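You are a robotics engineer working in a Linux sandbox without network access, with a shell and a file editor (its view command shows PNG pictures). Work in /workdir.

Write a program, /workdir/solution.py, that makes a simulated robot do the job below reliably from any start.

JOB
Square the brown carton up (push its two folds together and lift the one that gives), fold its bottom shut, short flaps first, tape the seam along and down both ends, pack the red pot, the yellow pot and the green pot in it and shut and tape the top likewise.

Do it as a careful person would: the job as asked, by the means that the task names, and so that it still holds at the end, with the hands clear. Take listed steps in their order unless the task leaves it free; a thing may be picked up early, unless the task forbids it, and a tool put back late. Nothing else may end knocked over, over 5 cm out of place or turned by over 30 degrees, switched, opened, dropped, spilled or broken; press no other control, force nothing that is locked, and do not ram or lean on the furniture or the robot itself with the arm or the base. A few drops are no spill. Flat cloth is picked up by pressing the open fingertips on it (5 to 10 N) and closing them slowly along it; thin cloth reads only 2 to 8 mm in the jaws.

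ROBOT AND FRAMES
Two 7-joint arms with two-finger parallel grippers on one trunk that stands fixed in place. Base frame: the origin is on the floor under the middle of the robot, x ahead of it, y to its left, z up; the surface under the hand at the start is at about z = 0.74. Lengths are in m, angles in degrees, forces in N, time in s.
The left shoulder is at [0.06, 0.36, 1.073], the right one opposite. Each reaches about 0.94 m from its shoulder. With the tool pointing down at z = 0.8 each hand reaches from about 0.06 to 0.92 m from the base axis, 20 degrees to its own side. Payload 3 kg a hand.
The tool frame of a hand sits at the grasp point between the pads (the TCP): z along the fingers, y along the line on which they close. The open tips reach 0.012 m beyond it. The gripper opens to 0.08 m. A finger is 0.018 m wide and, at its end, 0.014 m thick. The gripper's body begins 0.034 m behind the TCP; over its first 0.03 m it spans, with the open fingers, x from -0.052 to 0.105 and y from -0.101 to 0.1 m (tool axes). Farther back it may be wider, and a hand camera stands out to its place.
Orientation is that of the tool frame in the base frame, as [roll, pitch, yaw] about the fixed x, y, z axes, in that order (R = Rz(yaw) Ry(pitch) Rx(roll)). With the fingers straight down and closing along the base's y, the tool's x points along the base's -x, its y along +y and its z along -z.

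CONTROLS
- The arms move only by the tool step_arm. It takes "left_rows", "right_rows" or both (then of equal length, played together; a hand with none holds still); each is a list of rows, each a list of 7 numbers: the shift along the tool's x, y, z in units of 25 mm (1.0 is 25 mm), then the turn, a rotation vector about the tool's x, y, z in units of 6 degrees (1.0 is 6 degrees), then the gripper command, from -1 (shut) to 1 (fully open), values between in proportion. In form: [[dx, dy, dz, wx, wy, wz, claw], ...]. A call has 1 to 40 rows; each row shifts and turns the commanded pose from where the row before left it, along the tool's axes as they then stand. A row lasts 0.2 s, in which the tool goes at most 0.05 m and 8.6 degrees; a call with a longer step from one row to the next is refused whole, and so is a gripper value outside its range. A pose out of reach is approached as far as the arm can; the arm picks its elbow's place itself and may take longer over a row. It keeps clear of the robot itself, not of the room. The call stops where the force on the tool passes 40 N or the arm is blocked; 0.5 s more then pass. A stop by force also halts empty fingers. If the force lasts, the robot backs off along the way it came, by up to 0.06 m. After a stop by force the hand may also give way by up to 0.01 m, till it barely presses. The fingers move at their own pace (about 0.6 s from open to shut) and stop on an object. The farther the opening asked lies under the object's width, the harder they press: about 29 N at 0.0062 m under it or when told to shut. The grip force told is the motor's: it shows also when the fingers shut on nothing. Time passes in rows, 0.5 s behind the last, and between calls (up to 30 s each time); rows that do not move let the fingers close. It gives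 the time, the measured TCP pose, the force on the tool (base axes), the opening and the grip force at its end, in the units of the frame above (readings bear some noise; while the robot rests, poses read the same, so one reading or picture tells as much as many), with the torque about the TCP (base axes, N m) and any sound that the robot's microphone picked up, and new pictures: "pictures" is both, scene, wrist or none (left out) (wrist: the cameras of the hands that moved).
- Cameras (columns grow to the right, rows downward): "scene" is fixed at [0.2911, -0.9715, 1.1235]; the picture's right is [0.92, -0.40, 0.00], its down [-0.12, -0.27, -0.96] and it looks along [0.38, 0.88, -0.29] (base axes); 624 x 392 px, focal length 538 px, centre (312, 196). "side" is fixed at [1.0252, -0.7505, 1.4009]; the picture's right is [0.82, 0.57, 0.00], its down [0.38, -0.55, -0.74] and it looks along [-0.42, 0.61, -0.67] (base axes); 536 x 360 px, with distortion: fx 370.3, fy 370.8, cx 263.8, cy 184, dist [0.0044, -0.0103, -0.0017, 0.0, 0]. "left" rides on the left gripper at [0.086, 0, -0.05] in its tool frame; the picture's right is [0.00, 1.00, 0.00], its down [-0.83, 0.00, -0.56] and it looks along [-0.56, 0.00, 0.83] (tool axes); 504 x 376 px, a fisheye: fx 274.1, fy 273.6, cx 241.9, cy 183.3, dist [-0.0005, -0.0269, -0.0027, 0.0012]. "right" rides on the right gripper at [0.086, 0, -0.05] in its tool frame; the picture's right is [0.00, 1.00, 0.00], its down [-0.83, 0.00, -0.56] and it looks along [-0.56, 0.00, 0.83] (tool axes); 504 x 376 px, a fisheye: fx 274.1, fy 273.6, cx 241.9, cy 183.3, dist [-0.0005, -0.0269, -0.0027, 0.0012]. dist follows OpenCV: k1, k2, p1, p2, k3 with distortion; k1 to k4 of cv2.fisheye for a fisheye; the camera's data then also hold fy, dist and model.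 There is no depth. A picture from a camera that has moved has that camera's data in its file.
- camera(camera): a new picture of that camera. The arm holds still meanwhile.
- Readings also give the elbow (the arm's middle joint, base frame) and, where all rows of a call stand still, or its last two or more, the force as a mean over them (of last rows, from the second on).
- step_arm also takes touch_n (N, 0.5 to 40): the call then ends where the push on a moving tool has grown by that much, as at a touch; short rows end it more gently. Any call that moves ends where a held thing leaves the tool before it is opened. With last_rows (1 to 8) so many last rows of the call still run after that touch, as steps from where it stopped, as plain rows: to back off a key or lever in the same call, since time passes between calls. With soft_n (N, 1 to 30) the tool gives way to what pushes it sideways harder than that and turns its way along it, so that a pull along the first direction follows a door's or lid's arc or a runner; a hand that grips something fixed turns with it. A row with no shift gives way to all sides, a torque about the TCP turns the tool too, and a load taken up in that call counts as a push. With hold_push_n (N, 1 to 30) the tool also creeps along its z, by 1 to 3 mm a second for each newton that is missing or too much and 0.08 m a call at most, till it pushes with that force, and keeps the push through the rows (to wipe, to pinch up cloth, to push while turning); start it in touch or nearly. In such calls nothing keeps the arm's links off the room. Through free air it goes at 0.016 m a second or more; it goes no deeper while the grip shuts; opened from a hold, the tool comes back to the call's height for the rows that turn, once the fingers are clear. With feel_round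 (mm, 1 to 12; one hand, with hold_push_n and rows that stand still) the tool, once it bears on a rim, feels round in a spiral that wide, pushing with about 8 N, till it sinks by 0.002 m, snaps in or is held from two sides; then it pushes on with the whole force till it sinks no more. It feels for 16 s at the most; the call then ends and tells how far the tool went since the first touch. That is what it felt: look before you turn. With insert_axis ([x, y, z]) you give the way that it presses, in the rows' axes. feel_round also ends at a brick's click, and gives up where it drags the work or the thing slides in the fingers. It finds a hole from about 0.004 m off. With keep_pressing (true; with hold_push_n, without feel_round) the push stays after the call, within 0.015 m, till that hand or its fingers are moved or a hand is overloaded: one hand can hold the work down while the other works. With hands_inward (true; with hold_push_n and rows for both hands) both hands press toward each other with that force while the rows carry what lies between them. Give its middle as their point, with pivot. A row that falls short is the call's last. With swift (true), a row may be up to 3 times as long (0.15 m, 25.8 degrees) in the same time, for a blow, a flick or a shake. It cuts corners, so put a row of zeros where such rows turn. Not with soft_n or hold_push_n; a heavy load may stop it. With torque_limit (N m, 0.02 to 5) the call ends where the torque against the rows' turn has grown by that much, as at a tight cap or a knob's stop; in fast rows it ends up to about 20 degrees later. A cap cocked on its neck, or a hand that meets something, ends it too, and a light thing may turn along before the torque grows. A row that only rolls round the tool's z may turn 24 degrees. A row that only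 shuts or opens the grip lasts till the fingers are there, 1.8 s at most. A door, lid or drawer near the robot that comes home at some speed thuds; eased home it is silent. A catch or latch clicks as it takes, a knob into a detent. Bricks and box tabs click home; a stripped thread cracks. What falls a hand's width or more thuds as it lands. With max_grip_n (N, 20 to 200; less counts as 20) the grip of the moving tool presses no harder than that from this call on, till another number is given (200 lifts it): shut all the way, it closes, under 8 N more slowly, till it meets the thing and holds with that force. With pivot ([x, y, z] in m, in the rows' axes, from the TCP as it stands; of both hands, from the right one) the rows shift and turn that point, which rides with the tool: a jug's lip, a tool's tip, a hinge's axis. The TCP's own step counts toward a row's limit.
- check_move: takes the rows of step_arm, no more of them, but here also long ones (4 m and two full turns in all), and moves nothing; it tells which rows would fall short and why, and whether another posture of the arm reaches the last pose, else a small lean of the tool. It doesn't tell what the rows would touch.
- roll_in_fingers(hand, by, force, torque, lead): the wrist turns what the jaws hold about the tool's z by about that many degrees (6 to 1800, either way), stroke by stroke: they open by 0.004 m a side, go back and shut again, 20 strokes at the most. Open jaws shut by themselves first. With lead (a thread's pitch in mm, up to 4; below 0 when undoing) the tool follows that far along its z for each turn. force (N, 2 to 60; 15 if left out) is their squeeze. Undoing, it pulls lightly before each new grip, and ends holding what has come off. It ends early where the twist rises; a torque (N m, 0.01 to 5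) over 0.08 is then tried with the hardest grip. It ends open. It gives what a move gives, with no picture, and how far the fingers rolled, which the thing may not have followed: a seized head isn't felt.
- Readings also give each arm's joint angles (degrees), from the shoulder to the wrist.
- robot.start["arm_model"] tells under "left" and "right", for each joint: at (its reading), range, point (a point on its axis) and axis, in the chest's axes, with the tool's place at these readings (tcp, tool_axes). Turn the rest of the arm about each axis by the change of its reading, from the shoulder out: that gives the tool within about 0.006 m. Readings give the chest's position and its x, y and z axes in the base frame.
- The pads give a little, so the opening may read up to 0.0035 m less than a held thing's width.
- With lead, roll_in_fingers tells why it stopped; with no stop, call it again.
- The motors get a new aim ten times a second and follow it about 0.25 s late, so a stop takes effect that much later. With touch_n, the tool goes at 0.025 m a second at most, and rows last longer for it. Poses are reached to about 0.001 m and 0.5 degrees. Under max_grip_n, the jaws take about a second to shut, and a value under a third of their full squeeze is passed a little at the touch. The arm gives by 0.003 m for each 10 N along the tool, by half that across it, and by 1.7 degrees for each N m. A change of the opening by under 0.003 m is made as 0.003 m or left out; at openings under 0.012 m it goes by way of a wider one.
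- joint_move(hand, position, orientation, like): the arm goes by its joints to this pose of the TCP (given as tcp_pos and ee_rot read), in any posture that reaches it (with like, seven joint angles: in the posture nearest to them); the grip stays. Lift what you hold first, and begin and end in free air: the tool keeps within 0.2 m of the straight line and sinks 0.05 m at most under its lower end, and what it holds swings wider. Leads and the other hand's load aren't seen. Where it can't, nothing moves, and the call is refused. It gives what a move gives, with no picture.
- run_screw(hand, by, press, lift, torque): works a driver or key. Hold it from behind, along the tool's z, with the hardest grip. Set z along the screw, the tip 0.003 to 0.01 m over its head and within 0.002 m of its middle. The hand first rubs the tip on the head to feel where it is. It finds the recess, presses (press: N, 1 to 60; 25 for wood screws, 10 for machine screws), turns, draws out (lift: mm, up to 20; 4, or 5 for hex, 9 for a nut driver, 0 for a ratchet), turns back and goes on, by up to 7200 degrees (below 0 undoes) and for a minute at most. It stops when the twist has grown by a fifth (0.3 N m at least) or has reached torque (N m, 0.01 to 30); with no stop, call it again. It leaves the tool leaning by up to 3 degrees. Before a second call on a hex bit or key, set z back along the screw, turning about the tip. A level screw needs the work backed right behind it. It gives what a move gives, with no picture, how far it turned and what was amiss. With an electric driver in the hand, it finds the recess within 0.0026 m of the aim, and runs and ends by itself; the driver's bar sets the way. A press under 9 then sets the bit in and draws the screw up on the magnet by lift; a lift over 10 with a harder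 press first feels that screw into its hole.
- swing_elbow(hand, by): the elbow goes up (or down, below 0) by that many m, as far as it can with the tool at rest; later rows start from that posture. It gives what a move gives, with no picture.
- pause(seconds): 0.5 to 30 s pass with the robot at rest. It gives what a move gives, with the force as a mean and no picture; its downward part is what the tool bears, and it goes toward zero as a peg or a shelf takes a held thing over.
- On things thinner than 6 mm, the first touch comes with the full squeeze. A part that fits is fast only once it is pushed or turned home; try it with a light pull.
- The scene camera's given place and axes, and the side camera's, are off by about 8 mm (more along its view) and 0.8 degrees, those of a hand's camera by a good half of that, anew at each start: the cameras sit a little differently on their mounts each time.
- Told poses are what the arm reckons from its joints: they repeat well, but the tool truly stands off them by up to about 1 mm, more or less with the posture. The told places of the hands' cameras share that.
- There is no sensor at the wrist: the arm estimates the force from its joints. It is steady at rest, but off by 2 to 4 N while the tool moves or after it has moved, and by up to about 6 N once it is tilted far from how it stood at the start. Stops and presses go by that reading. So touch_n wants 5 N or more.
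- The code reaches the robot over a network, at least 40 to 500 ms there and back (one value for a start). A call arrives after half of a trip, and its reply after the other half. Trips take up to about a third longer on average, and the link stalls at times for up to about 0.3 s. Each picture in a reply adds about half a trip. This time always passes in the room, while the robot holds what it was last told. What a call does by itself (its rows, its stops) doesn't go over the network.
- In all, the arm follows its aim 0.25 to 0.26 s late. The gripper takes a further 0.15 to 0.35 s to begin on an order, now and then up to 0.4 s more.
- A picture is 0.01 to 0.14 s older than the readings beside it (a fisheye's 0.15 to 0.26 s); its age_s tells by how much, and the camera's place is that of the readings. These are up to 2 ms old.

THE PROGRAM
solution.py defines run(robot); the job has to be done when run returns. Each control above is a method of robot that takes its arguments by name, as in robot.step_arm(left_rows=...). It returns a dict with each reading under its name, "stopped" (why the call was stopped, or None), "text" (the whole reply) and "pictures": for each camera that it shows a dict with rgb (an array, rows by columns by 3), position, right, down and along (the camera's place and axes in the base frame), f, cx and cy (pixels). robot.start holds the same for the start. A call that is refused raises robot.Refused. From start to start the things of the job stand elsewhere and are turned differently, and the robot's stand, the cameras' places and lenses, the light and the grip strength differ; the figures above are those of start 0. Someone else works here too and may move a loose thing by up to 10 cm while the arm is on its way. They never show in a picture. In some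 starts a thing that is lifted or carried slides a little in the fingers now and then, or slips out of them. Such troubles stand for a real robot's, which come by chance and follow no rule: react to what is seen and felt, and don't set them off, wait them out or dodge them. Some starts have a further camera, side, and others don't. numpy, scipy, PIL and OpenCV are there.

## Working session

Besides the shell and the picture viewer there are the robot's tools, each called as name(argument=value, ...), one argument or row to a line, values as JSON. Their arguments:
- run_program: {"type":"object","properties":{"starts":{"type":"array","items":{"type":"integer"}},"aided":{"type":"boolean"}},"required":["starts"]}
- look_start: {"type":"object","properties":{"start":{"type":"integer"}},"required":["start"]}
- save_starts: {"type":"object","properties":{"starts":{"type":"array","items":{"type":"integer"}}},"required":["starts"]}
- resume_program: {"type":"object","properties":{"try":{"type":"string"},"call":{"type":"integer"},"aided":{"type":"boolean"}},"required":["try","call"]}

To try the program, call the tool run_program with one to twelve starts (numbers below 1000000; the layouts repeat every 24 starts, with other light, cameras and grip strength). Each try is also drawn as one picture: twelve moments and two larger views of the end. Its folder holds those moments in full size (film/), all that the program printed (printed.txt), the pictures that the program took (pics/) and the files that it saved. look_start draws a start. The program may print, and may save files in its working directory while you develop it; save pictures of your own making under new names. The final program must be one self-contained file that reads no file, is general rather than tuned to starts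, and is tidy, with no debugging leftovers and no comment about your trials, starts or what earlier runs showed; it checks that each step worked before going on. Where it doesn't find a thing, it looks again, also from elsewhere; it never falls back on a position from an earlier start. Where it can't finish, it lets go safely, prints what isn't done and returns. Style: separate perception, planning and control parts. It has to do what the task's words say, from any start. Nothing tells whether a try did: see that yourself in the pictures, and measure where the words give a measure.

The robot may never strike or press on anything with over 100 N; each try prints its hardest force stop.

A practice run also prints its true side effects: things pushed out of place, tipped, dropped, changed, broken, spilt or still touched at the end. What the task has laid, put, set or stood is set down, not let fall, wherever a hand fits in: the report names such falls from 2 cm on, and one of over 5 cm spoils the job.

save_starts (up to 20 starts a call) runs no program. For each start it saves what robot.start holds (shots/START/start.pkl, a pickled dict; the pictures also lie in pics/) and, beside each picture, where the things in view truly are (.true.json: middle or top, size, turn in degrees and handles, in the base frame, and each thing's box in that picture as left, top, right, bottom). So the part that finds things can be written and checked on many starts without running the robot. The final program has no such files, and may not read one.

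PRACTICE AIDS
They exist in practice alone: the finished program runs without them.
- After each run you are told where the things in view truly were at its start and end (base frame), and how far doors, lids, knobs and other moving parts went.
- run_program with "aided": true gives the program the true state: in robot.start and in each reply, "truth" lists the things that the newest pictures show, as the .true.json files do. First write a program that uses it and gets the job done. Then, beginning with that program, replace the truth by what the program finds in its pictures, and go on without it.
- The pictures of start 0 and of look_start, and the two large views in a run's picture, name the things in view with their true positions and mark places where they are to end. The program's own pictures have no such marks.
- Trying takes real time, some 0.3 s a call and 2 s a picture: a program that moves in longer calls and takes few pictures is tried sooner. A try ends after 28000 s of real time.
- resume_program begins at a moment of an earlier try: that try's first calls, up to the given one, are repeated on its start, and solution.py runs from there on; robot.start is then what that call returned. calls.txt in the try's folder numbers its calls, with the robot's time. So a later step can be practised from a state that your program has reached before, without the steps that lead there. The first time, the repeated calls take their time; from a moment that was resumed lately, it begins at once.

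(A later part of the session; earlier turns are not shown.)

```bash
cd /workdir && for s in 39 35; do echo "--- $s"; grep -v "low score" runs/079_start$s/log.txt | grep -n -B14 -A3 "TROUBLE\|FAIL" | cut -c1-190; done; for s in 34 42 35 27 39; do grep -h "^    tilt\|== 7\|== 15" runs/079_start$s/log.txt | tr '\n' ' '; echo; done
```

```text
--- 39
25- #53 cam l #54 cam r ov0.87    find_pot green T(0.6656 0.1373 0.0) | [0.666, 0.137, 0.76]
26- #57 cam l ov0.98    find_pot green T(0.6657 0.1380 0.0) | [0.666, 0.137, 0.76]
27- #58 84s creep(plan["grip"]) l lag[0.4 -0.1 -0.1] F[0 -0 1] o73.9   
28- #59 cam l ov0.96 #60 86s grip(hand, 0) l lag[0.4 -0.0 -0.2] F[0 -0 1] o54.6   G23
29- #61 88s ["lift"], 0.025) l lag[0.3 -0.1 -0.2] F[0 -2 -2] o54.6   
30- #62 89s ["carry"], 0.025) l lag[-0.1 0.2 -0.2] F[-1 -0 -1] o54.6   
31- #63 90s ["lower"], 0.015) l lag[0.0 0.3 -0.4] F[-2 -1 -1] o54.6   
32- #64 92s settle(plan["set"]) l lag[0.1 0.1 0.0] F[-1 -0 -0] o54.6   
33- #65 94s grip(hand, plan["off"][hand][0].opening) l lag[0.1 0.6 -0.1] F[0 -1 1] o67.4   G0
34- #66 96s ["off"], 0.02) l lag[0.2 -0.4 -0.2] F[-1 -1 0] o67.4   
35- #69 cam l #70 cam r ov0.90    find_pot red T(0.5848 0.2108 0.0) | [0.585, 0.21, 0.76]
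36- #71 cam l #72 cam r ov0.90    find_pot yellow T(0.6735 -0.0272 0.0) | [0.673, -0.028, 0.76]
37- #73 cam l #74 cam r ov0.88    find_pot green T(0.7809 0.1497 0.0) | [0.781, 0.149, 0.76]
38- #77 cam l ov0.96    find_pot yellow T(0.7488 -0.0676 0.0) | [0.748, -0.068, 0.76]
39:!! TROUBLE the yellow pot has moved
40- #80 cam l #81 cam r ov0.99    find_carton T(0.6784 -0.2236 -94.3 2.2) | front [0.678, -0.224, 0.742] yaw -94.0 tilt 0 
41- #82 cam l #83 cam r ov0.90    find_pot red T(0.5849 0.2109 0.0) | [0.585, 0.21, 0.76]
42- #84 cam l #85 cam r ov0.90    find_pot yellow T(0.7488 -0.0677 0.0) | [0.748, -0.068, 0.76]
--
107- #214 cam l #215 cam r ov1.00 #216 338s ["fold"], 0.008, 4) l lag[-0.7 -0.5 -2.8] F[-1 2 6] o50.0 r lag[-0.6 1.1 -3.2] F[-1 -1 6] o49.8   
108- #217 341s ["off"], 0.02) l lag[0.1 0.1 0.2] F[-0 0 0] o50.0 r lag[0.2 0.2 -0.1] F[-0 0 -0] o49.8   
109- #221 cam l #222 cam r ov0.98    find_carton B(0.6153 -0.0575 -22.5 89.9 0.0 43/43 92/92) | front [0.646, 0.013, 0.866] yaw 158.0 tilt 90 M [ 0.616 -0.058  0.917] bb=43 fb=43 lb=87 rb=87
110-== 7 tape the bottom call 222
111- #223 cam l #224 cam r ov0.98    find_carton B(0.6154 -0.0575 -22.5 89.9 0.0 43/43 92/92) | front [0.646, 0.013, 0.866] yaw 158.0 tilt 90 M [ 0.616 -0.058  0.917] bb=43 fb=43 lb=87 rb=87
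112- #225 cam l #226 cam r #229 cam l #230 cam r ov0.98 #231 356s creep(list(plan.values())[1]) l lag[0.1 0.6 -0.1] F[-0 -2 1] o69.9   
113- #232 cam l #233 cam r ov0.99 #234 360s hold["press"], 0.004) l lag[-0.7 1.1 -7.9] F[-4 1 16] o68.3   
114- #237 cam r ov0.97    find_gun T(0.7011 -0.6839 20.3) | [[0.701, -0.684, 0.769]] 20.0
115- #238 371s creep(plan["grip"]) r lag[0.8 -0.5 0.2] F[-1 1 1] o59.6   
116- #239 cam r ov0.99 #240 374s grip(hand, 0) r lag[1.3 -0.4 0.1] F[-1 0 0] o22.1   G23
117- INHAND red ta [-32.  17.  -0.] tilt 0 #241 cam r    handle_width 138.5
118- #242 376s ["lift"], 0.025) r lag[0.9 -0.1 0.0] F[0 1 -4] o21.8 roller[0.8 0.3 0.8]  
119- INHAND red ta [-32.  17.  -0.] tilt 0 #243 cam r    handle_width 137.5
120-    tilt 45
121:  #243 FAIL joint_move the robot refused a move: it found no way there; nothing moved REFUSED right {'left': [38.0, 21.0, 1.0, 111.0, -1.0, 47.0, 17.0], 'right': [-20.0, 46.0, -4.0, 64.0
122- INHAND red ta [-32.  18.   1.] tilt 90 #248 cam r    handle_width 140.0
123- #249 388s taping.plan()["ready"], 0.02) r lag[-0.2 -0.1 -0.3] F[-1 0 -5] o22.1 roller[-0.6 -0.3  0.2]  
124- #250 389s taping.plan()[phase], 0.004) r lag[-1.9 1.7 -0.2] F[4 -1 -4] o22.1 roller[-3.5  1.8  2. ]  
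125- #251 390s taping.plan()[phase]) r lag[-1.8 2.8 -0.3] F[5 0 -4] o22.1 roller[-3.6  3.3  2.4]  
126- #252 391s taping.plan()[phase]) r lag[-1.9 2.8 -0.1] F[6 0 -4] o22.3 roller[-4.   3.4  2.9]  
127- #253 392s taping.plan()[phase]) r lag[-2.0 2.3 -0.4] F[4 -1 -4] o22.5 roller[-4.   3.1  2.6]  
128- #254 393s taping.plan()[phase]) r lag[-1.5 2.4 -0.6] F[4 -1 -5] o22.9 roller[-3.4  3.3  2.4]  
129- #255 394s taping.plan()[phase]) r lag[-1.7 2.8 -1.0] F[5 -2 -4] o23.1 roller[-3.8  3.6  2.2]  
130- #256 396s taping.plan()[phase]) r lag[-2.1 2.7 -0.7] F[6 -2 -4] o23.3 roller[-4.2  3.6  2.5]  
131- #257 397s taping.plan()[phase]) r lag[-1.5 3.0 -0.7] F[7 -1 -4] o23.5 roller[-3.7  3.6  2.5]  
132- #258 398s taping.plan()[phase]) r lag[-1.5 2.5 -0.7] F[6 -1 -5] o23.9 roller[-3.5  3.3  2.5]  
133- #259 399s taping.plan()[phase]) r lag[-1.9 2.9 -0.7] F[5 -1 -4] o24.1 roller[-4.1  3.4  2.5]  
134- #260 400s taping.plan()[phase]) r lag[-1.6 2.2 -0.2] F[4 -1 -6] o24.6 roller[-3.7  3.1  3. ]  
135:!! TROUBLE the tape does not stick
136- #261 403s grip(hand, pose.opening) l lag[-0.2 1.1 -14.5] F[-3 0 6] o79.4 roller[-2.1  2.1  1.9]  G0
137- #262 405s {hand: [back, shifted(back, np.clip(1.0 l lag[-0.2 -0.4 0.7] F[-1 -2 -1] o79.6 roller[0.4 0.2 0.1]  
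138- #263 407s {hand: [back, shifted(back, np.clip(1.0 r lag[0.5 -0.1 0.1] F[-1 0 -6] o22.1 roller[0.7 0.4 0.1]  
139:  #263 FAIL joint_move the robot refused a move: it found no way there; nothing moved REFUSED right {'left': [37.0, 14.0, 2.0, 106.0, -0.0, 60.0, 17.0], 'right': [-30.0, 60.0, 55.0, 79.0
140:  #264 FAIL joint_move the robot refused a move: it found no way there; nothing moved REFUSED right {'left': [37.0, 14.0, 2.0, 106.0, -0.0, 60.0, 17.0], 'right': [-35.0, 55.0, 40.0, 72.0
141- #268 418s ["lower"], 0.015) r lag[0.4 -0.1 1.0] F[-1 1 -3] o22.1 roller[0.3 0.6 0.6]  
142- #269 421s settle(plan["set"]) r lag[-0.2 -0.2 -0.2] F[-1 1 -1] o22.1 roller[-0.3  0.5 -2.3]  
143- #270 423s grip(hand, plan["off"][hand][0].opening) r lag[0.2 0.5 0.8] F[-0 2 0] o60.1 roller[0.1 1.2 0.9]  G0
--
146- #277 cam l #278 cam r ov0.86    find_pot red T(0.5845 0.2107 0.0) | [0.585, 0.21, 0.76]
147- #279 cam l #280 cam r ov0.84    find_pot yellow T(0.8694 0.1058 0.0) | [0.869, 0.105, 0.76]
148- #281 cam l #282 cam r ov0.85    find_pot green T(0.7804 0.1500 0.0) | [0.781, 0.149, 0.76]
149- #283 cam l #284 cam r ov0.97    find_carton B(0.5959 -0.0478 -21.6 89.6 0.0 90/89 92/92) | front [0.626, 0.023, 0.866] yaw 158.0 tilt 90 M [ 0.5965 -0.048   0.917 ] bb=53 fb=53 lb=88 rb
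150- #285 cam l #286 cam r    taped 0.00
151- #289 cam l #290 cam r ov0.97 #291 443s creep(list(plan.values())[1]) l lag[-0.3 0.2 -0.1] F[-1 1 1] o69.5   
152- #292 cam l #293 cam r ov0.99 #294 447s hold["press"], 0.004) l lag[-0.6 0.9 -7.7] F[-3 -0 16] o68.3   
153- #297 cam r ov0.97    find_gun T(0.7056 -0.6826 20.1) | [[0.705, -0.682, 0.769]] 20.0
154- #298 457s creep(plan["grip"]) r lag[0.5 0.7 -0.1] F[-1 1 1] o60.1   
155- #299 cam r ov0.99 #300 460s grip(hand, 0) r lag[0.9 0.3 -0.5] F[-2 2 3] o22.1   G23
156- INHAND red ta [-31.  18.   1.] tilt 0 #301 cam r    handle_width 136.5
157- #302 462s ["lift"], 0.025) r lag[0.3 0.0 -0.3] F[-1 1 -4] o22.1 roller[0.2 0.6 0.6]  
158- INHAND red ta [-31.  17.   0.] tilt 0 #303 cam r    handle_width 134.5
159-    tilt 45
160:  #303 FAIL joint_move the robot refused a move: it found no way there; nothing moved REFUSED right {'left': [35.0, 18.0, 5.0, 116.0, -2.0, 45.0, 19.0], 'right': [-25.0, 48.0, 4.0, 62.0,
161- INHAND red ta [-31.  18.   1.] tilt 91 #307 cam r    handle_width 137.5
162- #308 473s taping.plan()["ready"], 0.02) r lag[0.6 -0.1 0.2] F[-2 2 -5] o22.1 roller[ 0.  -0.1  0.9]  
163- #309 474s taping.plan()[phase], 0.004) r lag[-1.1 2.1 -1.5] F[5 -1 -5] o22.1 roller[-2.8  2.2  0.7] rip 
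--
198- #369 607s ["set"], 0.01) l lag[-5.0 -9.1 -0.8] F[7 14 2] o0.0 r lag[1.0 6.7 -0.3] F[-7 -15 2] o80.0   
199- #370 611s ["off"], 0.015) l lag[0.1 0.8 -0.0] F[0 1 -1] o0.0 r lag[-0.2 -0.8 0.4] F[-2 0 -1] o80.0   
200- #374 cam l #375 cam r ov0.99    find_carton B(0.6006 -0.0431 -21.0 90.0 1.0 1/2 2/-1) | front [0.626, 0.029, 0.792] yaw -21.0 tilt 90 M [ 0.599  -0.0425  0.843 ] bb=90 fb=90 lb=90 rb=90
201-== 9 open its top call 375
202- #379 cam l #380 cam r ov0.99 #381 632s creep(list(plan.values())[1]) l lag[-0.2 -0.9 -0.1] F[1 -1 1] o50.0 r lag[0.6 0.1 -0.0] F[-0 1 -0] o50.0   
203- #382 cam l #383 cam r ov1.00 #384 637s ["bend"], 0.01) l lag[-0.4 0.0 -3.4] F[-2 -3 6] o49.8 r lag[-0.2 -0.5 -2.8] F[1 3 5] o50.0   
204- #385 640s ["off"], 0.02) l lag[-0.3 -0.8 -0.1] F[-1 -1 0] o50.0 r lag[0.2 0.3 -0.6] F[-0 2 -1] o50.0   
205- #389 cam l #390 cam r ov0.99    find_carton B(0.5983 -0.0407 -20.6 90.1 1.0 -51/-51 0/-0) | front [0.625, 0.031, 0.792] yaw -21.0 tilt 90 M [ 0.5985 -0.041   0.843 ] bb=90 bt=-53 fb=90 
206-== 10 pack the red pot call 390
207- #391 cam l #392 cam r ov0.85    find_pot red T(0.5843 0.2108 0.0) | [0.585, 0.21, 0.76]
208- #397 cam l ov0.96    find_pot red T(0.5846 0.2095 0.0) | [0.585, 0.21, 0.76]
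209- #398 660s creep(plan["grip"]) l lag[-0.4 -0.1 -0.1] F[1 1 1] o73.9   
210- #399 cam l ov0.96 #400 662s grip(hand, 0) l lag[-0.0 0.0 0.0] F[-0 -1 0] o54.2   G23
211- #401 665s ["lift"], 0.025) l lag[0.2 0.0 0.2] F[-0 -0 -2] o54.2   
212:  #401 FAIL joint_move the robot refused a move: it found no way there; nothing moved REFUSED left {'left': [-23.0, 20.0, 49.0, 117.0, 140.0, -23.0, 32.0], 'right': [-28.0, -22.0, 25.0, 
213:  #401 FAIL joint_move the robot refused a move: it found no way there; nothing moved REFUSED left {'left': [-23.0, 20.0, 49.0, 117.0, 140.0, -23.0, 32.0], 'right': [-28.0, -22.0, 25.0, 
214- #407 680s ["lower"], 0.015) l lag[0.2 -0.3 0.7] F[-1 -1 -2] o54.2   
215- #408 682s settle(plan["set"]) l lag[0.2 -0.9 0.4] F[0 1 -1] o54.2   
216- #409 684s grip(hand, plan["off"][hand][0].opening) l lag[0.2 -0.9 0.4] F[0 1 -0] o76.0   G0
217- #410 688s ["off"], 0.02) l lag[0.4 -0.6 0.3] F[0 0 -1] o76.0   
218- #411 cam l    pot_in_box True [('red', array([-18.,  47.,  26.]), 5)]
219-== 11 pack the yellow pot call 411
220- #415 cam l #416 cam r ov0.86    find_pot yellow T(0.8694 0.1057 0.0) | [0.869, 0.105, 0.76]
221- #420 cam l ov0.96    find_pot yellow T(0.8687 0.1053 0.0) | [0.869, 0.105, 0.76]
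222- #421 709s creep(plan["grip"]) l lag[0.2 0.2 0.0] F[0 -1 -0] o73.9   
223- #422 cam l ov0.97 #423 711s grip(hand, 0) l lag[0.1 0.1 0.1] F[0 -1 -0] o54.2   G23
224- #424 712s ["lift"], 0.025) l lag[0.2 0.3 -0.1] F[-1 1 -1] o54.2   
225- #425 716s ["carry"], 0.025) l lag[0.4 0.2 0.4] F[-0 -2 -1] o54.2   
226- #426 717s ["lower"], 0.015) l lag[0.0 0.3 0.3] F[1 -0 -2] o54.2   
227:  #427 FAIL step_arm a move was cut short: stopped in row 7 (left hand): the force on the tool changed by as much as was asked; the commanded pose now 
228- #428 721s grip(hand, plan["off"][hand][0].opening) l lag[0.1 0.0 0.0] F[-1 -1 -0] o68.3   G0
229- #429 723s ["off"], 0.02) l lag[0.4 0.2 -0.3] F[1 -0 -0] o68.3   
230- #433 cam l #434 cam r ov0.86    find_pot yellow T(0.6390 0.2118 0.0) | [0.64, 0.21, 0.76]
--
259- #495 cam l #496 cam r ov0.99 #497 851s ["fold"], 0.008, 4) l lag[-0.5 -0.3 -2.6] F[0 2 4] o50.2 r lag[-0.7 -0.1 -2.5] F[-0 0 6] o49.6   
260- #498 853s ["off"], 0.02) l lag[-0.0 -0.2 0.1] F[-0 0 -1] o50.0 r lag[0.2 -0.2 0.6] F[-0 0 -1] o49.8   
261- #502 cam l #503 cam r ov0.99    find_carton B(0.5983 -0.0411 -19.8 90.0 1.0 36/37 92/92) | front [0.623, 0.031, 0.792] yaw -20.0 tilt 90 M [ 0.598  -0.0415  0.843 ] bb=90 bt=36 fb=90 ft
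262-== 15 tape the top call 503
263- #504 cam l #505 cam r ov0.99    find_carton B(0.5982 -0.0411 -19.8 90.1 1.0 36/37 92/92) | front [0.623, 0.031, 0.792] yaw -20.0 tilt 90 M [ 0.598  -0.0415  0.843 ] bb=90 bt=36 fb=90 ft
264- #506 cam l #507 cam r #510 cam l #511 cam r ov0.99 #512 869s creep(list(plan.values())[1]) l lag[0.2 0.4 -1.1] F[-1 -0 3] o70.1   
265- #513 cam l #514 cam r ov0.98 #515 873s hold["press"], 0.004) l lag[-1.0 1.6 -7.9] F[1 -1 16] o68.3   
266- #518 cam r ov0.97    find_gun T(0.7072 -0.6820 19.8) | [[0.707, -0.682, 0.769]] 20.0
267- #519 884s creep(plan["grip"]) r lag[0.3 -0.3 0.0] F[1 0 2] o59.6   
268- #520 cam r ov0.99 #521 886s grip(hand, 0) r lag[0.1 0.1 -0.3] F[-0 1 1] o22.1   G23
269- INHAND red ta [-30.  17.   0.] tilt 0 #522 cam r    handle_width 137.5
270- #523 889s ["lift"], 0.025) r lag[0.5 -0.3 -0.5] F[-0 1 -4] o21.8 roller[ 0.5 -0.6 -0.1]  
271- INHAND red ta [-31.  17.   0.] tilt 1 #524 cam r    handle_width 136.5
272-    tilt 45
273:  #524 FAIL joint_move the robot refused a move: it found no way there; nothing moved REFUSED right {'left': [38.0, 26.0, 1.0, 117.0, -1.0, 36.0, 20.0], 'right': [-31.0, 49.0, 14.0, 61.0
274- INHAND red ta [-30.  17.   5.] tilt 98 #529 cam r    handle_width 184.0
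275- #530 901s taping.plan()["ready"], 0.02) r lag[0.2 -0.1 0.4] F[-1 0 -4] o22.1 roller[-0.3 -0.3  1.1]  
276- #531 903s taping.plan()[phase], 0.004) r lag[-1.2 1.2 -1.0] F[2 1 -4] o22.1 roller[-2.1  1.8  0.5] rip 
--- 35
25- #50 cam l #51 cam r ov0.84    find_pot green T(0.7333 0.0640 0.0) | [0.732, 0.064, 0.76]
26- #54 cam l ov0.96    find_pot green T(0.7319 0.0643 0.0) | [0.732, 0.064, 0.76]
27- #55 75s creep(plan["grip"]) l lag[-0.1 -0.3 -0.5] F[0 0 2] o74.0   
28- #56 cam l ov0.95 #57 78s grip(hand, 0) l lag[-0.2 -0.2 -0.6] F[0 0 2] o54.3   G41
29- #58 78s ["lift"], 0.025) l lag[0.4 -0.6 0.0] F[0 -1 -1] o54.3   
30- #59 81s ["carry"], 0.025) l lag[0.3 -0.6 0.3] F[1 -0 -0] o54.3   
31- #60 82s ["lower"], 0.015) l lag[0.2 -0.5 0.5] F[1 -0 -0] o54.3   
32- #61 83s settle(plan["set"]) l lag[-0.1 -0.2 -0.4] F[-2 0 1] o54.3   
33- #62 85s grip(hand, plan["off"][hand][0].opening) l lag[-0.1 -0.3 -0.4] F[-1 0 1] o68.3   G0
34- #63 87s ["off"], 0.02) l lag[-0.2 -0.6 0.2] F[-0 0 -1] o68.3   
35- #66 cam l #67 cam r ov0.91    find_pot red T(0.4994 0.0828 0.0) | [0.498, 0.083, 0.76]
36- #68 cam l #69 cam r ov0.72    find_pot yellow T(0.5498 0.2948 0.0) | [0.549, 0.295, 0.76]
37- #70 cam l #71 cam r ov0.84    find_pot green T(0.7916 0.2057 0.0) | [0.79, 0.205, 0.76]
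38- #74 cam l ov0.97    find_pot red T(0.4979 0.0833 0.0) | [0.498, 0.083, 0.76]
39:  #75 FAIL step_arm a move was cut short: stopped in row 8 (left hand): the force on the tool changed by as much as was asked; the commanded pose now 
40:!! TROUBLE a move was cut short: stopped in row 8 (left hand): the force on the tool changed by as much as was asked; the commanded pose now lies on the row's li
41- #76 101s grip(hand, pose.opening) l lag[0.0 0.1 0.0] F[-0 1 2] o80.0   G0
42- #77 105s {hand: [back, shifted(back, np.clip(1.0 l lag[0.2 0.5 -0.5] F[-1 1 1] o80.0   
43- #80 cam l #81 cam r ov0.98    find_carton T(0.5932 -0.1243 -93.3 2.1) | front [0.591, -0.124, 0.742] yaw -93.0 tilt 0 
--
128- #240 358s taping.plan()["seam"], 0.015) r lag[-0.7 -1.0 -5.4] F[5 -2 14] o21.9 roller[-3.5 -0.6 -5.6] rip, rip 
129- #243 364s hold["near"], rest=0) l lag[0.5 0.4 0.3] F[-0 1 2] o80.0 roller[-3.3 -0.7 -5.6]  
130- #244 366s hold["press"], 0.005) l lag[-0.2 0.2 -10.1] F[-6 3 20] o80.0 roller[-3.  -0.7 -5.5]  
131- #245 374s taping.plan()["round"], 0.005, 6) r lag[0.7 -0.2 -0.9] F[3 -1 -2] o21.9 roller[ 0.6 -0.9 -0.6]  
132- #246 375s taping.plan()["round"], 0.005, 6) r lag[0.7 -0.5 -0.8] F[3 -1 -2] o21.9 roller[ 0.7 -1.  -0.5]  
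133- #247 377s taping.plan()[face], 0.004) r lag[0.8 -0.5 -0.9] F[2 -1 -1] o21.9 roller[ 0.9 -1.1 -0.4]  
134- #248 378s taping.plan()[face], 0.004) r lag[2.2 -1.1 -1.5] F[-0 2 -3] o21.9 roller[ 3.5 -2.1  0.4] rip 
135- #249 380s taping.plan()["down"], 0.005) r lag[2.1 -1.2 -1.2] F[-0 1 -1] o21.9 roller[ 3.1 -2.3  0.4] rip 
136- #250 382s {"right": [pose]}, 0.004, 3) r lag[1.7 -0.5 -0.4] F[0 1 -4] o21.9 roller[ 3.6 -1.4  1.3]  
137- #251 384s {"right": [pose]}, 0.004, 3) r lag[1.6 -1.1 -0.5] F[-1 -0 -3] o21.9 roller[ 3.5 -1.8  0.9]  
138- #252 385s {"right": [pose]}, 0.004, 3) r lag[1.7 -1.0 0.0] F[-1 0 -2] o21.9 roller[ 3.6 -1.6  1.3]  
139- #253 387s {"right": [pose]}, 0.004, 3) r lag[2.1 -1.2 -1.0] F[-2 -0 -3] o21.9 roller[ 4.4 -2.   0.3] snap 
140- #254 391s taping.plan()["off"], 0.012) r lag[0.3 0.0 -0.5] F[3 -1 -3] o21.9 roller[-0.4 -0.1 -0.6]  
141- #255 392s hold["off"]) l lag[0.1 0.2 0.0] F[-1 1 2] o80.0 roller[ 0.5 -0.5 -0.7]  
142:  #255 FAIL joint_move the robot refused a move: it found no way there; nothing moved REFUSED right {'left': [3.0, 30.0, 15.0, 88.0, 29.0, 70.0, -108.0], 'right': [-83.0, 35.0, 129.0, 14
143- #259 402s ["lower"], 0.015) r lag[0.2 0.1 0.0] F[2 1 -5] o21.9 roller[ 0.2  0.1 -0.1]  
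144- #260 405s settle(plan["set"]) r lag[0.1 0.1 -0.3] F[2 2 -2] o21.9 roller[ 0.2 -0.1 -0.6]  
145- #261 408s grip(hand, plan["off"][hand][0].opening) r lag[0.3 0.1 -0.3] F[2 1 0] o59.8 roller[ 0.3  0.1 -0.3]  G0
--
179- #343 cam l ov0.99 #344 547s grip(hand, 0) l lag[0.7 -0.1 0.0] F[0 1 1] o54.0   G41
180- #345 550s ["lift"], 0.025) l lag[0.5 -0.6 0.4] F[-0 1 -1] o54.0   
181- #348 558s ["lower"], 0.015) l lag[0.2 0.6 -0.2] F[-0 -1 0] o54.0   
182- #349 559s settle(plan["set"]) l lag[0.1 0.8 0.3] F[-0 -0 0] o54.0   
183- #350 561s grip(hand, plan["off"][hand][0].opening) l lag[0.1 0.7 0.3] F[-0 -0 2] o76.0   G0
184- #351 565s ["off"], 0.02) l lag[0.2 0.2 0.2] F[-1 1 1] o76.0   
185- #352 cam l    pot_in_box True [('red', array([-17.,  46.,  26.]), 5), ('yellow', array([-17., -45.,  26.]), 5)]
186-== 12 pack the green pot call 352
187- #356 cam l #357 cam r ov0.80    find_pot green T(0.7914 0.2057 0.0) | [0.79, 0.205, 0.76]
188- #362 cam l ov0.96    find_pot green T(0.7895 0.2046 0.0) | [0.79, 0.205, 0.76]
189- #363 584s creep(plan["grip"]) l lag[0.6 -0.1 0.1] F[-0 -0 2] o74.0   
190- #364 cam l ov0.97 #365 586s grip(hand, 0) l lag[0.8 0.0 0.1] F[-0 -0 2] o54.3   G41
191- #366 589s ["lift"], 0.025) l lag[0.3 0.2 1.0] F[1 -1 -0] o54.3   
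192- #370 598s ["lower"], 0.015) l lag[-0.1 -0.6 -0.1] F[0 1 -1] o54.3   
193:  #371 FAIL step_arm a move was cut short: stopped in row 5 (left hand): the force on the tool changed by as much as was asked; the commanded pose now 
194- #372 601s grip(hand, plan["off"][hand][0].opening) l lag[0.1 0.0 -0.1] F[0 1 2] o76.4   G0
195- #373 605s ["off"], 0.02) l lag[1.6 0.0 0.5] F[1 -0 1] o76.4   
196- #374 cam l    pot_in_box True [('red', array([-18.,  47.,  26.]), 5), ('yellow', array([-17., -45.,  26.]), 5), ('green', array([16.,  2., 26.]), 5)]
== 7 tape the bottom call 199     tilt 0 == 15 tape the top call 408     tilt 0 
== 7 tape the bottom call 207     tilt 45 == 15 tape the top call 404     tilt 40 
== 7 tape the bottom call 207     tilt 45 == 15 tape the top call 405     tilt 40 
== 7 tape the bottom call 216     tilt 0 == 15 tape the top call 449     tilt 20 
== 7 tape the bottom call 222     tilt 45     tilt 45 == 15 tape the top call 503     tilt 45 
```

```bash
cd /workdir && for f in runs/079_start*/log.txt; do echo "--- $f"; grep -v "low score" $f | grep -A4 '\["ready"\]' | grep -v "^--" | sed 's/taping.plan()//' | cut -c1-130; done
```

```text
--- runs/079_start27/log.txt
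 #242 363s ["ready"], 0.02) r lag[-0.1 -0.2 -0.2] F[-4 4 -2] o22.1 roller[-0.4 -0.5 -0.2]  
 #243 364s [phase], 0.004) r lag[-0.4 0.1 0.5] F[-1 2 -2] o22.1 roller[-2.4  1.   0.9]  
 #244 365s [phase]) r lag[-1.1 0.6 0.2] F[0 1 -2] o22.1 roller[-3.5  1.6  0.7]  
 #245 366s [phase]) r lag[-1.3 0.8 -0.7] F[0 2 -2] o22.1 roller[-4.1  2.  -0.1]  
 #246 367s [phase]) r lag[-1.2 1.3 -0.7] F[1 2 -2] o22.1 roller[-4.4  2.6 -0.1] rip 
 #475 771s ["ready"], 0.02) r lag[0.2 -0.0 -0.0] F[-4 3 -4] o22.1 roller[-0.4  0.   0.3]  
 #476 773s [phase], 0.004) r lag[-0.4 0.4 0.3] F[-1 3 -4] o22.1 roller[-1.8  1.3  1.2]  
 #477 774s [phase]) r lag[-1.1 1.0 -0.0] F[-0 2 -4] o22.1 roller[-3.   2.1  1.2]  
 #478 775s [phase]) r lag[-0.7 1.1 -0.0] F[-1 3 -4] o22.1 roller[-3.1  2.3  1.5] rip 
 #479 777s [phase], 0.004) r lag[-0.6 0.8 -0.0] F[-1 2 -5] o22.3 roller[-3.   2.   1.5]  
--- runs/079_start34/log.txt
 #225 358s ["ready"], 0.02) r lag[0.2 0.1 -0.0] F[-0 1 -3] o22.0 roller[-0.1  0.4  0.1]  
 #226 360s [phase], 0.004) r lag[-0.3 0.3 -0.4] F[-0 1 -2] o22.0 roller[-1.4  1.  -0.2]  
 #227 361s [phase]) r lag[-0.1 0.2 -0.0] F[2 -0 -2] o22.0 roller[-2.2  1.3  0.5]  
 #228 362s [phase]) r lag[-0.9 0.5 -0.3] F[2 0 -3] o22.0 roller[-3.6  1.9  0.3]  
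 #229 363s [phase]) r lag[-0.4 0.6 0.1] F[3 -0 -3] o22.0 roller[-3.5  2.   0.7]  
 #434 744s ["ready"], 0.02) r lag[-0.1 0.7 0.2] F[1 2 -3] o22.0 roller[-0.2  0.5  0.2]  
 #435 745s [phase], 0.004) r lag[0.0 1.0 -0.0] F[1 1 -3] o22.0 roller[-1.   1.3  0.2]  
 #436 746s [phase]) r lag[-0.7 0.7 -0.2] F[2 0 -3] o22.0 roller[-2.1  1.6  0.1]  
 #437 747s [phase]) r lag[-0.9 1.0 -0.0] F[3 0 -3] o22.0 roller[-3.2  2.1  0.5]  
 #438 748s [phase]) r lag[-1.1 0.9 -0.8] F[2 1 -3] o22.0 roller[-3.5  2.  -0.3]  
--- runs/079_start35/log.txt
 #232 334s ["ready"], 0.02) r lag[-0.2 0.1 -0.4] F[4 -1 -1] o21.9 roller[-0.2  0.5 -0.2]  
 #233 336s [phase], 0.004) r lag[-0.7 1.6 -0.4] F[7 -3 -2] o21.9 roller[-2.1  1.8  1.6] rip 
 #234 338s [phase], 0.004) r lag[-1.3 1.3 -0.0] F[7 -3 -4] o21.9 roller[-3.1  1.8  2.7] rip 
 #235 340s [phase], 0.004) r lag[-1.4 2.1 -0.2] F[8 -4 -3] o21.9 roller[-3.4  2.9  3. ] rip 
 #236 348s ["rise"], 0.005, rest=0) r lag[0.1 -0.1 0.3] F[3 -2 -2] o21.9 roller[ 0.4 -0.9  0.2] rip, rip, rip 
 #431 695s ["ready"], 0.02) r lag[0.4 -0.2 0.0] F[4 -1 -2] o21.9 roller[-0.6 -0.6  1. ]  
 #432 697s [phase], 0.004) r lag[-0.3 0.8 -0.1] F[4 -1 -3] o21.9 roller[-1.1  0.3  0.7] rip 
 #433 699s [phase], 0.004) r lag[-0.2 0.8 -0.4] F[6 -3 -3] o21.9 roller[-1.7  0.6  1.3] rip 
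 #434 701s [phase], 0.004) r lag[-0.5 1.2 -0.1] F[8 -2 -3] o21.9 roller[-2.5  1.2  2.3] rip 
 #435 709s ["rise"], 0.005, rest=0) r lag[0.8 -0.3 0.4] F[3 -1 -3] o21.9 roller[ 1.7 -0.7  0.3] rip 
--- runs/079_start39/log.txt
 #249 388s ["ready"], 0.02) r lag[-0.2 -0.1 -0.3] F[-1 0 -5] o22.1 roller[-0.6 -0.3  0.2]  
 #250 389s [phase], 0.004) r lag[-1.9 1.7 -0.2] F[4 -1 -4] o22.1 roller[-3.5  1.8  2. ]  
 #251 390s [phase]) r lag[-1.8 2.8 -0.3] F[5 0 -4] o22.1 roller[-3.6  3.3  2.4]  
 #252 391s [phase]) r lag[-1.9 2.8 -0.1] F[6 0 -4] o22.3 roller[-4.   3.4  2.9]  
 #253 392s [phase]) r lag[-2.0 2.3 -0.4] F[4 -1 -4] o22.5 roller[-4.   3.1  2.6]  
 #308 473s ["ready"], 0.02) r lag[0.6 -0.1 0.2] F[-2 2 -5] o22.1 roller[ 0.  -0.1  0.9]  
 #309 474s [phase], 0.004) r lag[-1.1 2.1 -1.5] F[5 -1 -5] o22.1 roller[-2.8  2.2  0.7] rip 
 #310 476s [phase], 0.004) r lag[-1.0 1.8 -0.0] F[4 -1 -6] o22.3 roller[-2.3  2.2  2. ] rip 
 #311 478s [phase], 0.004) r lag[-1.0 2.4 -0.4] F[3 -0 -6] o22.5 roller[-2.5  2.9  1.8] rip 
 #312 487s ["rise"], 0.005, rest=0) r lag[0.6 -0.3 0.4] F[0 -0 -6] o22.1 roller[ 0.6 -0.3  0.4] rip, rip 
 #530 901s ["ready"], 0.02) r lag[0.2 -0.1 0.4] F[-1 0 -4] o22.1 roller[-0.3 -0.3  1.1]  
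 #531 903s [phase], 0.004) r lag[-1.2 1.2 -1.0] F[2 1 -4] o22.1 roller[-2.1  1.8  0.5] rip 
 #532 905s [phase], 0.004) r lag[-1.2 0.6 0.1] F[4 -1 -5] o22.1 roller[-2.7  1.6  2.6] rip 
 #533 907s [phase], 0.004) r lag[-1.3 0.8 0.1] F[2 -0 -4] o22.1 roller[-2.7  1.6  2.3] rip 
 #534 916s ["rise"], 0.005, rest=0) r lag[-0.3 -0.3 -0.4] F[-1 1 -4] o22.1 roller[ 0.5 -0.2 -0.5] rip, rip 
--- runs/079_start41/log.txt
 #252 370s ["ready"], 0.02) r lag[-0.1 -0.4 0.2] F[0 -3 -4] o22.0 roller[ 0.1 -0.7  0.2]  
 #253 372s [phase], 0.004) r lag[-0.9 0.9 0.1] F[4 -4 -4] o22.0 roller[-2.9  1.7  0.5]  
 #254 373s [phase]) r lag[-1.2 0.6 -0.1] F[3 -4 -6] o22.0 roller[-3.7  1.9  0.4]  
 #255 374s [phase]) r lag[-1.1 1.2 -0.0] F[4 -4 -6] o22.0 roller[-3.9  2.2  0.6]  
 #256 375s [phase]) r lag[-1.6 1.0 0.1] F[3 -5 -5] o22.2 roller[-4.4  2.3  0.7]  
 #388 549s ["ready"], 0.02) r lag[0.5 -0.3 -0.1] F[-1 -3 -5] o22.0 roller[ 0.9 -0.4 -0.2]  
 #389 551s [phase], 0.004) r lag[-0.4 0.5 0.1] F[3 -5 -5] o22.0 roller[-2.9  1.6  0.6]  
 #390 552s [phase]) r lag[-0.4 1.2 -0.1] F[4 -4 -6] o22.0 roller[-3.1  2.3  0.5]  
 #391 553s [phase]) r lag[-1.1 0.4 -0.2] F[4 -5 -5] o22.0 roller[-3.8  1.8  0.4]  
 #392 554s [phase]) r lag[-0.8 1.2 -0.3] F[4 -4 -4] o22.4 roller[-3.6  2.5  0.3]  
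--- runs/079_start42/log.txt
 #232 418s ["ready"], 0.02) r lag[-0.0 0.4 0.1] F[-1 0 -2] o21.8 roller[-0.6  0.3  0.8]  
 #233 420s [phase], 0.004) r lag[-1.4 2.3 -1.0] F[4 -1 -1] o21.8 roller[-3.3  1.9  1.2] rip 
 #234 422s [phase], 0.004) r lag[-1.3 2.3 -0.4] F[4 -2 -2] o21.8 roller[-3.1  2.5  2.1] rip 
 #235 424s [phase], 0.004) r lag[-1.5 2.4 0.3] F[5 -2 -3] o21.8 roller[-3.7  2.5  3.3] rip 
 #236 433s ["rise"], 0.005, rest=0) r lag[0.0 -0.8 0.6] F[-0 1 -1] o21.8 roller[-0.3 -0.9  0.6] rip, rip 
 #430 849s ["ready"], 0.02) r lag[0.7 0.4 -0.1] F[-2 0 -4] o21.8 roller[0.3 0.2 0.4]  
 #431 851s [phase], 0.004) r lag[-1.2 1.5 -0.6] F[3 -1 -3] o21.8 roller[-2.5  2.1  1.1] rip, snap, rip 
 #432 853s [phase], 0.004) r lag[-1.0 1.9 -0.1] F[5 -0 -4] o21.8 roller[-2.9  2.9  2.5] snap, rip 
 #433 855s [phase], 0.004) r lag[-1.0 2.1 0.1] F[6 -0 -4] o21.8 roller[-3.5  3.2  3.4] rip 
 #434 864s ["rise"], 0.005, rest=0) r lag[1.0 -0.2 0.3] F[-1 -1 -2] o21.8 roller[ 1.3 -0.7  0.3] rip 
```

```bash
cd /workdir && cat dev/x5.py; ls dev; ls runs/079_start39 | head -20; ls runs/079_start39/film; sed -n 1,140p src/1_common.py
```

```text
FROM = '063_start41'
def experiment(job):
    b = job.body
    job.see_carton()
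    hold = job.approach_carton(hold_flaps)
    b.move(hold["press"], 0.004)
    job.expect(replace(job.scene.carton, long_flaps=(90, 90)))
    box = job.scene.carton
    w0 = job.take_gun()
    job.enter(joined(lay_tape(box)), ["carton"], GUN_BALLS, apart_till=14)
    w = handle_width(job.view('right')); sag = math.log(w / w0) / 0.033
    log('   sag', sag)
    b.move(lay_tape(box)["ready"], 0.02)
    touch = LENGTH / 2 + 0.0155
    def at(out, up, lat, tilt=0):
        p = roller_at(box, touch + out, up, tilt)
        c = p.point + p.axes @ ROLLER_IN_HAND + lat * box.left
        ax = p.axes @ turn(Y, -sag)
        return Pose(c - ax @ ROLLER_IN_HAND, ax, 0)
    def bend(): return (b.lag('right', ROLLER_IN_HAND) - b.lag('right')) @ -box.ahead
    def roll(ups, out, lat, want, tilt=0):
        o = []
        for up in ups:
            b.sounds = ''
            b.move({'right': [at(out, up, lat, tilt)]}, 0.002)
            o.append('%.0f:%.1f/%.1f/%.1f%s' % (up * 1000, out * 1000, bend() * 1000, b.opening('right') * 1000, ' RIP' if 'rip' in b.sounds else ''))
            out -= np.clip(want - bend(), -0.001, 0.001)
        log('      ^', want, lat, tilt, *o)
        return out, 'RIP' in ''.join(o)
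    out = -0.002
    for lat, want in ((-0.005, 0.0022), (-0.005, 0.0028), (-0.005, 0.0034), (0.002, 0.0034), (-0.012, 0.0034)):
        b.move({'right': [at(out + 0.008, -0.066, lat)]}, 0.01, rest=0)
        out, rip = roll([-0.066, -0.066, -0.06, -0.054, -0.048, -0.042], out, lat, want)
        if rip: break
        b.move({'right': [at(out + 0.008, -0.042, lat)]}, 0.01, rest=0)
    job.view('right')
    if rip:
        roll([-0.036, -0.03, -0.024], out, lat, 0.0022)
        roll([-0.018, -0.012, -0.006], out, lat, 0.0028)
base.py
cam.py
dbg.py
e1.py
e10.py
e11.py
e12.py
e13.py
e14.py
e15.py
e16.py
e17.py
e18.py
e19.py
e2.py
e20.py
e21.py
e22.py
e23.py
e24.py
e25.py
e26.py
e27.py
e28.py
e29.py
e3.py
e4.py
e5.py
e6.py
e7.py
e8.py
e9.py
harness.py
kin.py
snap.py
steps1.py
why.py
x1.py
x2.py
x3.py
x4.py
x5.py
calls.txt
film
film.png
log.txt
pics
printed.txt
solution.py
state00.pkl
state01.pkl
state02.pkl
state03.pkl
state04.pkl
state05.pkl
state06.pkl
state07.pkl
state08.pkl
state09.pkl
state10.pkl
state11.pkl
state12.pkl
00_0s.png
01_37s.png
02_76s.png
03_115s.png
04_170s.png
05_250s.png
06_315s.png
07_434s.png
08_607s.png
09_749s.png
10_876s.png
11_999s.png
"""Squares up a flat carton, tapes its bottom, packs three pots and tapes its top.

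Parts: geometry and sizes, perception (hand cameras), planning (arms, room, places,
tool paths), control (the robot's calls) and the job that ties them together.
Lengths are in m, angles in degrees, and all places are in the base frame.
"""
import collections
import contextlib
import copy
import functools
import itertools
import math
from dataclasses import dataclass, field, replace

import cv2
import numpy as np
from scipy.spatial.transform import Rotation

# ======================================================================================
# Geometry and sizes
# ======================================================================================

X, Y, Z = np.eye(3)
HANDS = ("left", "right")
POTS = ("red", "yellow", "green")

TABLE = 0.74                                   # height of the table top
LENGTH, WIDTH, HEIGHT = 0.22, 0.15, 0.102      # inside of the carton
CARD = 0.003                                   # thickness of its board
FLAP = 0.076                                   # from a flap's hinge to its free edge
SHORT_DROP = 0.004                             # the short flaps hinge that far under the rim
POT_RADIUS, POT_HEIGHT = 0.0275, 0.04
GUN_MIDDLE = TABLE + 0.029                     # height of the lying gun's middle plane
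ROLL, ROLLER = (0.129, 0.027), (0.234, -0.032)  # ahead and left of the handle's middle
GUN_GRIP = 0.063                               # the grip, as near the heavy roll as fingers fit


class Failure(Exception):
    """A step did not work."""


class Touch(Failure):
    """A careful move ended at a touch."""


class Refusal(Failure):
    """The robot would not make a move."""


def vec(*values):
    return np.array(values, float)


def unit(v):
    return np.asarray(v, float) / np.linalg.norm(v)


def sind(angle):
    return math.sin(math.radians(angle))


def cosd(angle):
    return math.cos(math.radians(angle))


def wrap(angle, period=360.0):
    return (angle + period / 2) % period - period / 2


def heading(yaw):
    """The level unit vector with that yaw."""
    return vec(cosd(yaw), sind(yaw), 0)


def yaw_of(v):
    return math.degrees(math.atan2(v[1], v[0]))


def at_height(point, z):
    return vec(point[0], point[1], z)


def apart(p, q):
    """The distance of two points as seen from above."""
    return math.hypot(p[0] - q[0], p[1] - q[1])


def turn(axis, angle):
    return Rotation.from_rotvec(unit(axis) * angle, degrees=True).as_matrix()


def rotvec(matrix):
    return Rotation.from_matrix(matrix).as_rotvec()


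def euler(axes):
    """Roll, pitch and yaw of these axes."""
    yaw = yaw_of(axes[:, 0]) if apart(axes[:, 0], Z) > 1e-6 else 0.0
    rest = turn(Z, -yaw) @ axes
    return [math.degrees(math.atan2(-rest[1, 2], rest[1, 1])), math.degrees(math.atan2(-rest[2, 0], rest[0, 0])), yaw]


def frame(z, x):
    """Axes (as columns) with that z and an x as near as can be to the given one."""
    z = unit(z)
    x = unit(x - z * np.dot(x, z))
    return np.column_stack([x, np.cross(z, x), z])


def leaning(toward, lean):
    """Tool axes with the camera on the side `toward` and the wrist leaning to that side."""
    return frame(-Z * cosd(lean) - toward * sind(lean), toward)


@dataclass
class Thing:
    """Something that lies or stands on the table."""
    x: float
    y: float
    yaw: float = 0.0

    @property
    def ahead(self):
        return heading(self.yaw)

    @property
    def left(self):
        return heading(self.yaw + 90)

    def point(self, ahead=0.0, left=0.0, z=TABLE):
        return vec(self.x, self.y, z) + ahead * self.ahead + left * self.left


@dataclass
class Tube(Thing):
    """The carton on its side: the middle of the wall beneath, with the right fold ahead."""
    skew: float = 2.3                          # 0 is flat and 90 square

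    def solids(self):
        slant = WIDTH / 2 * (self.ahead * cosd(self.skew) + Z * sind(self.skew))
```

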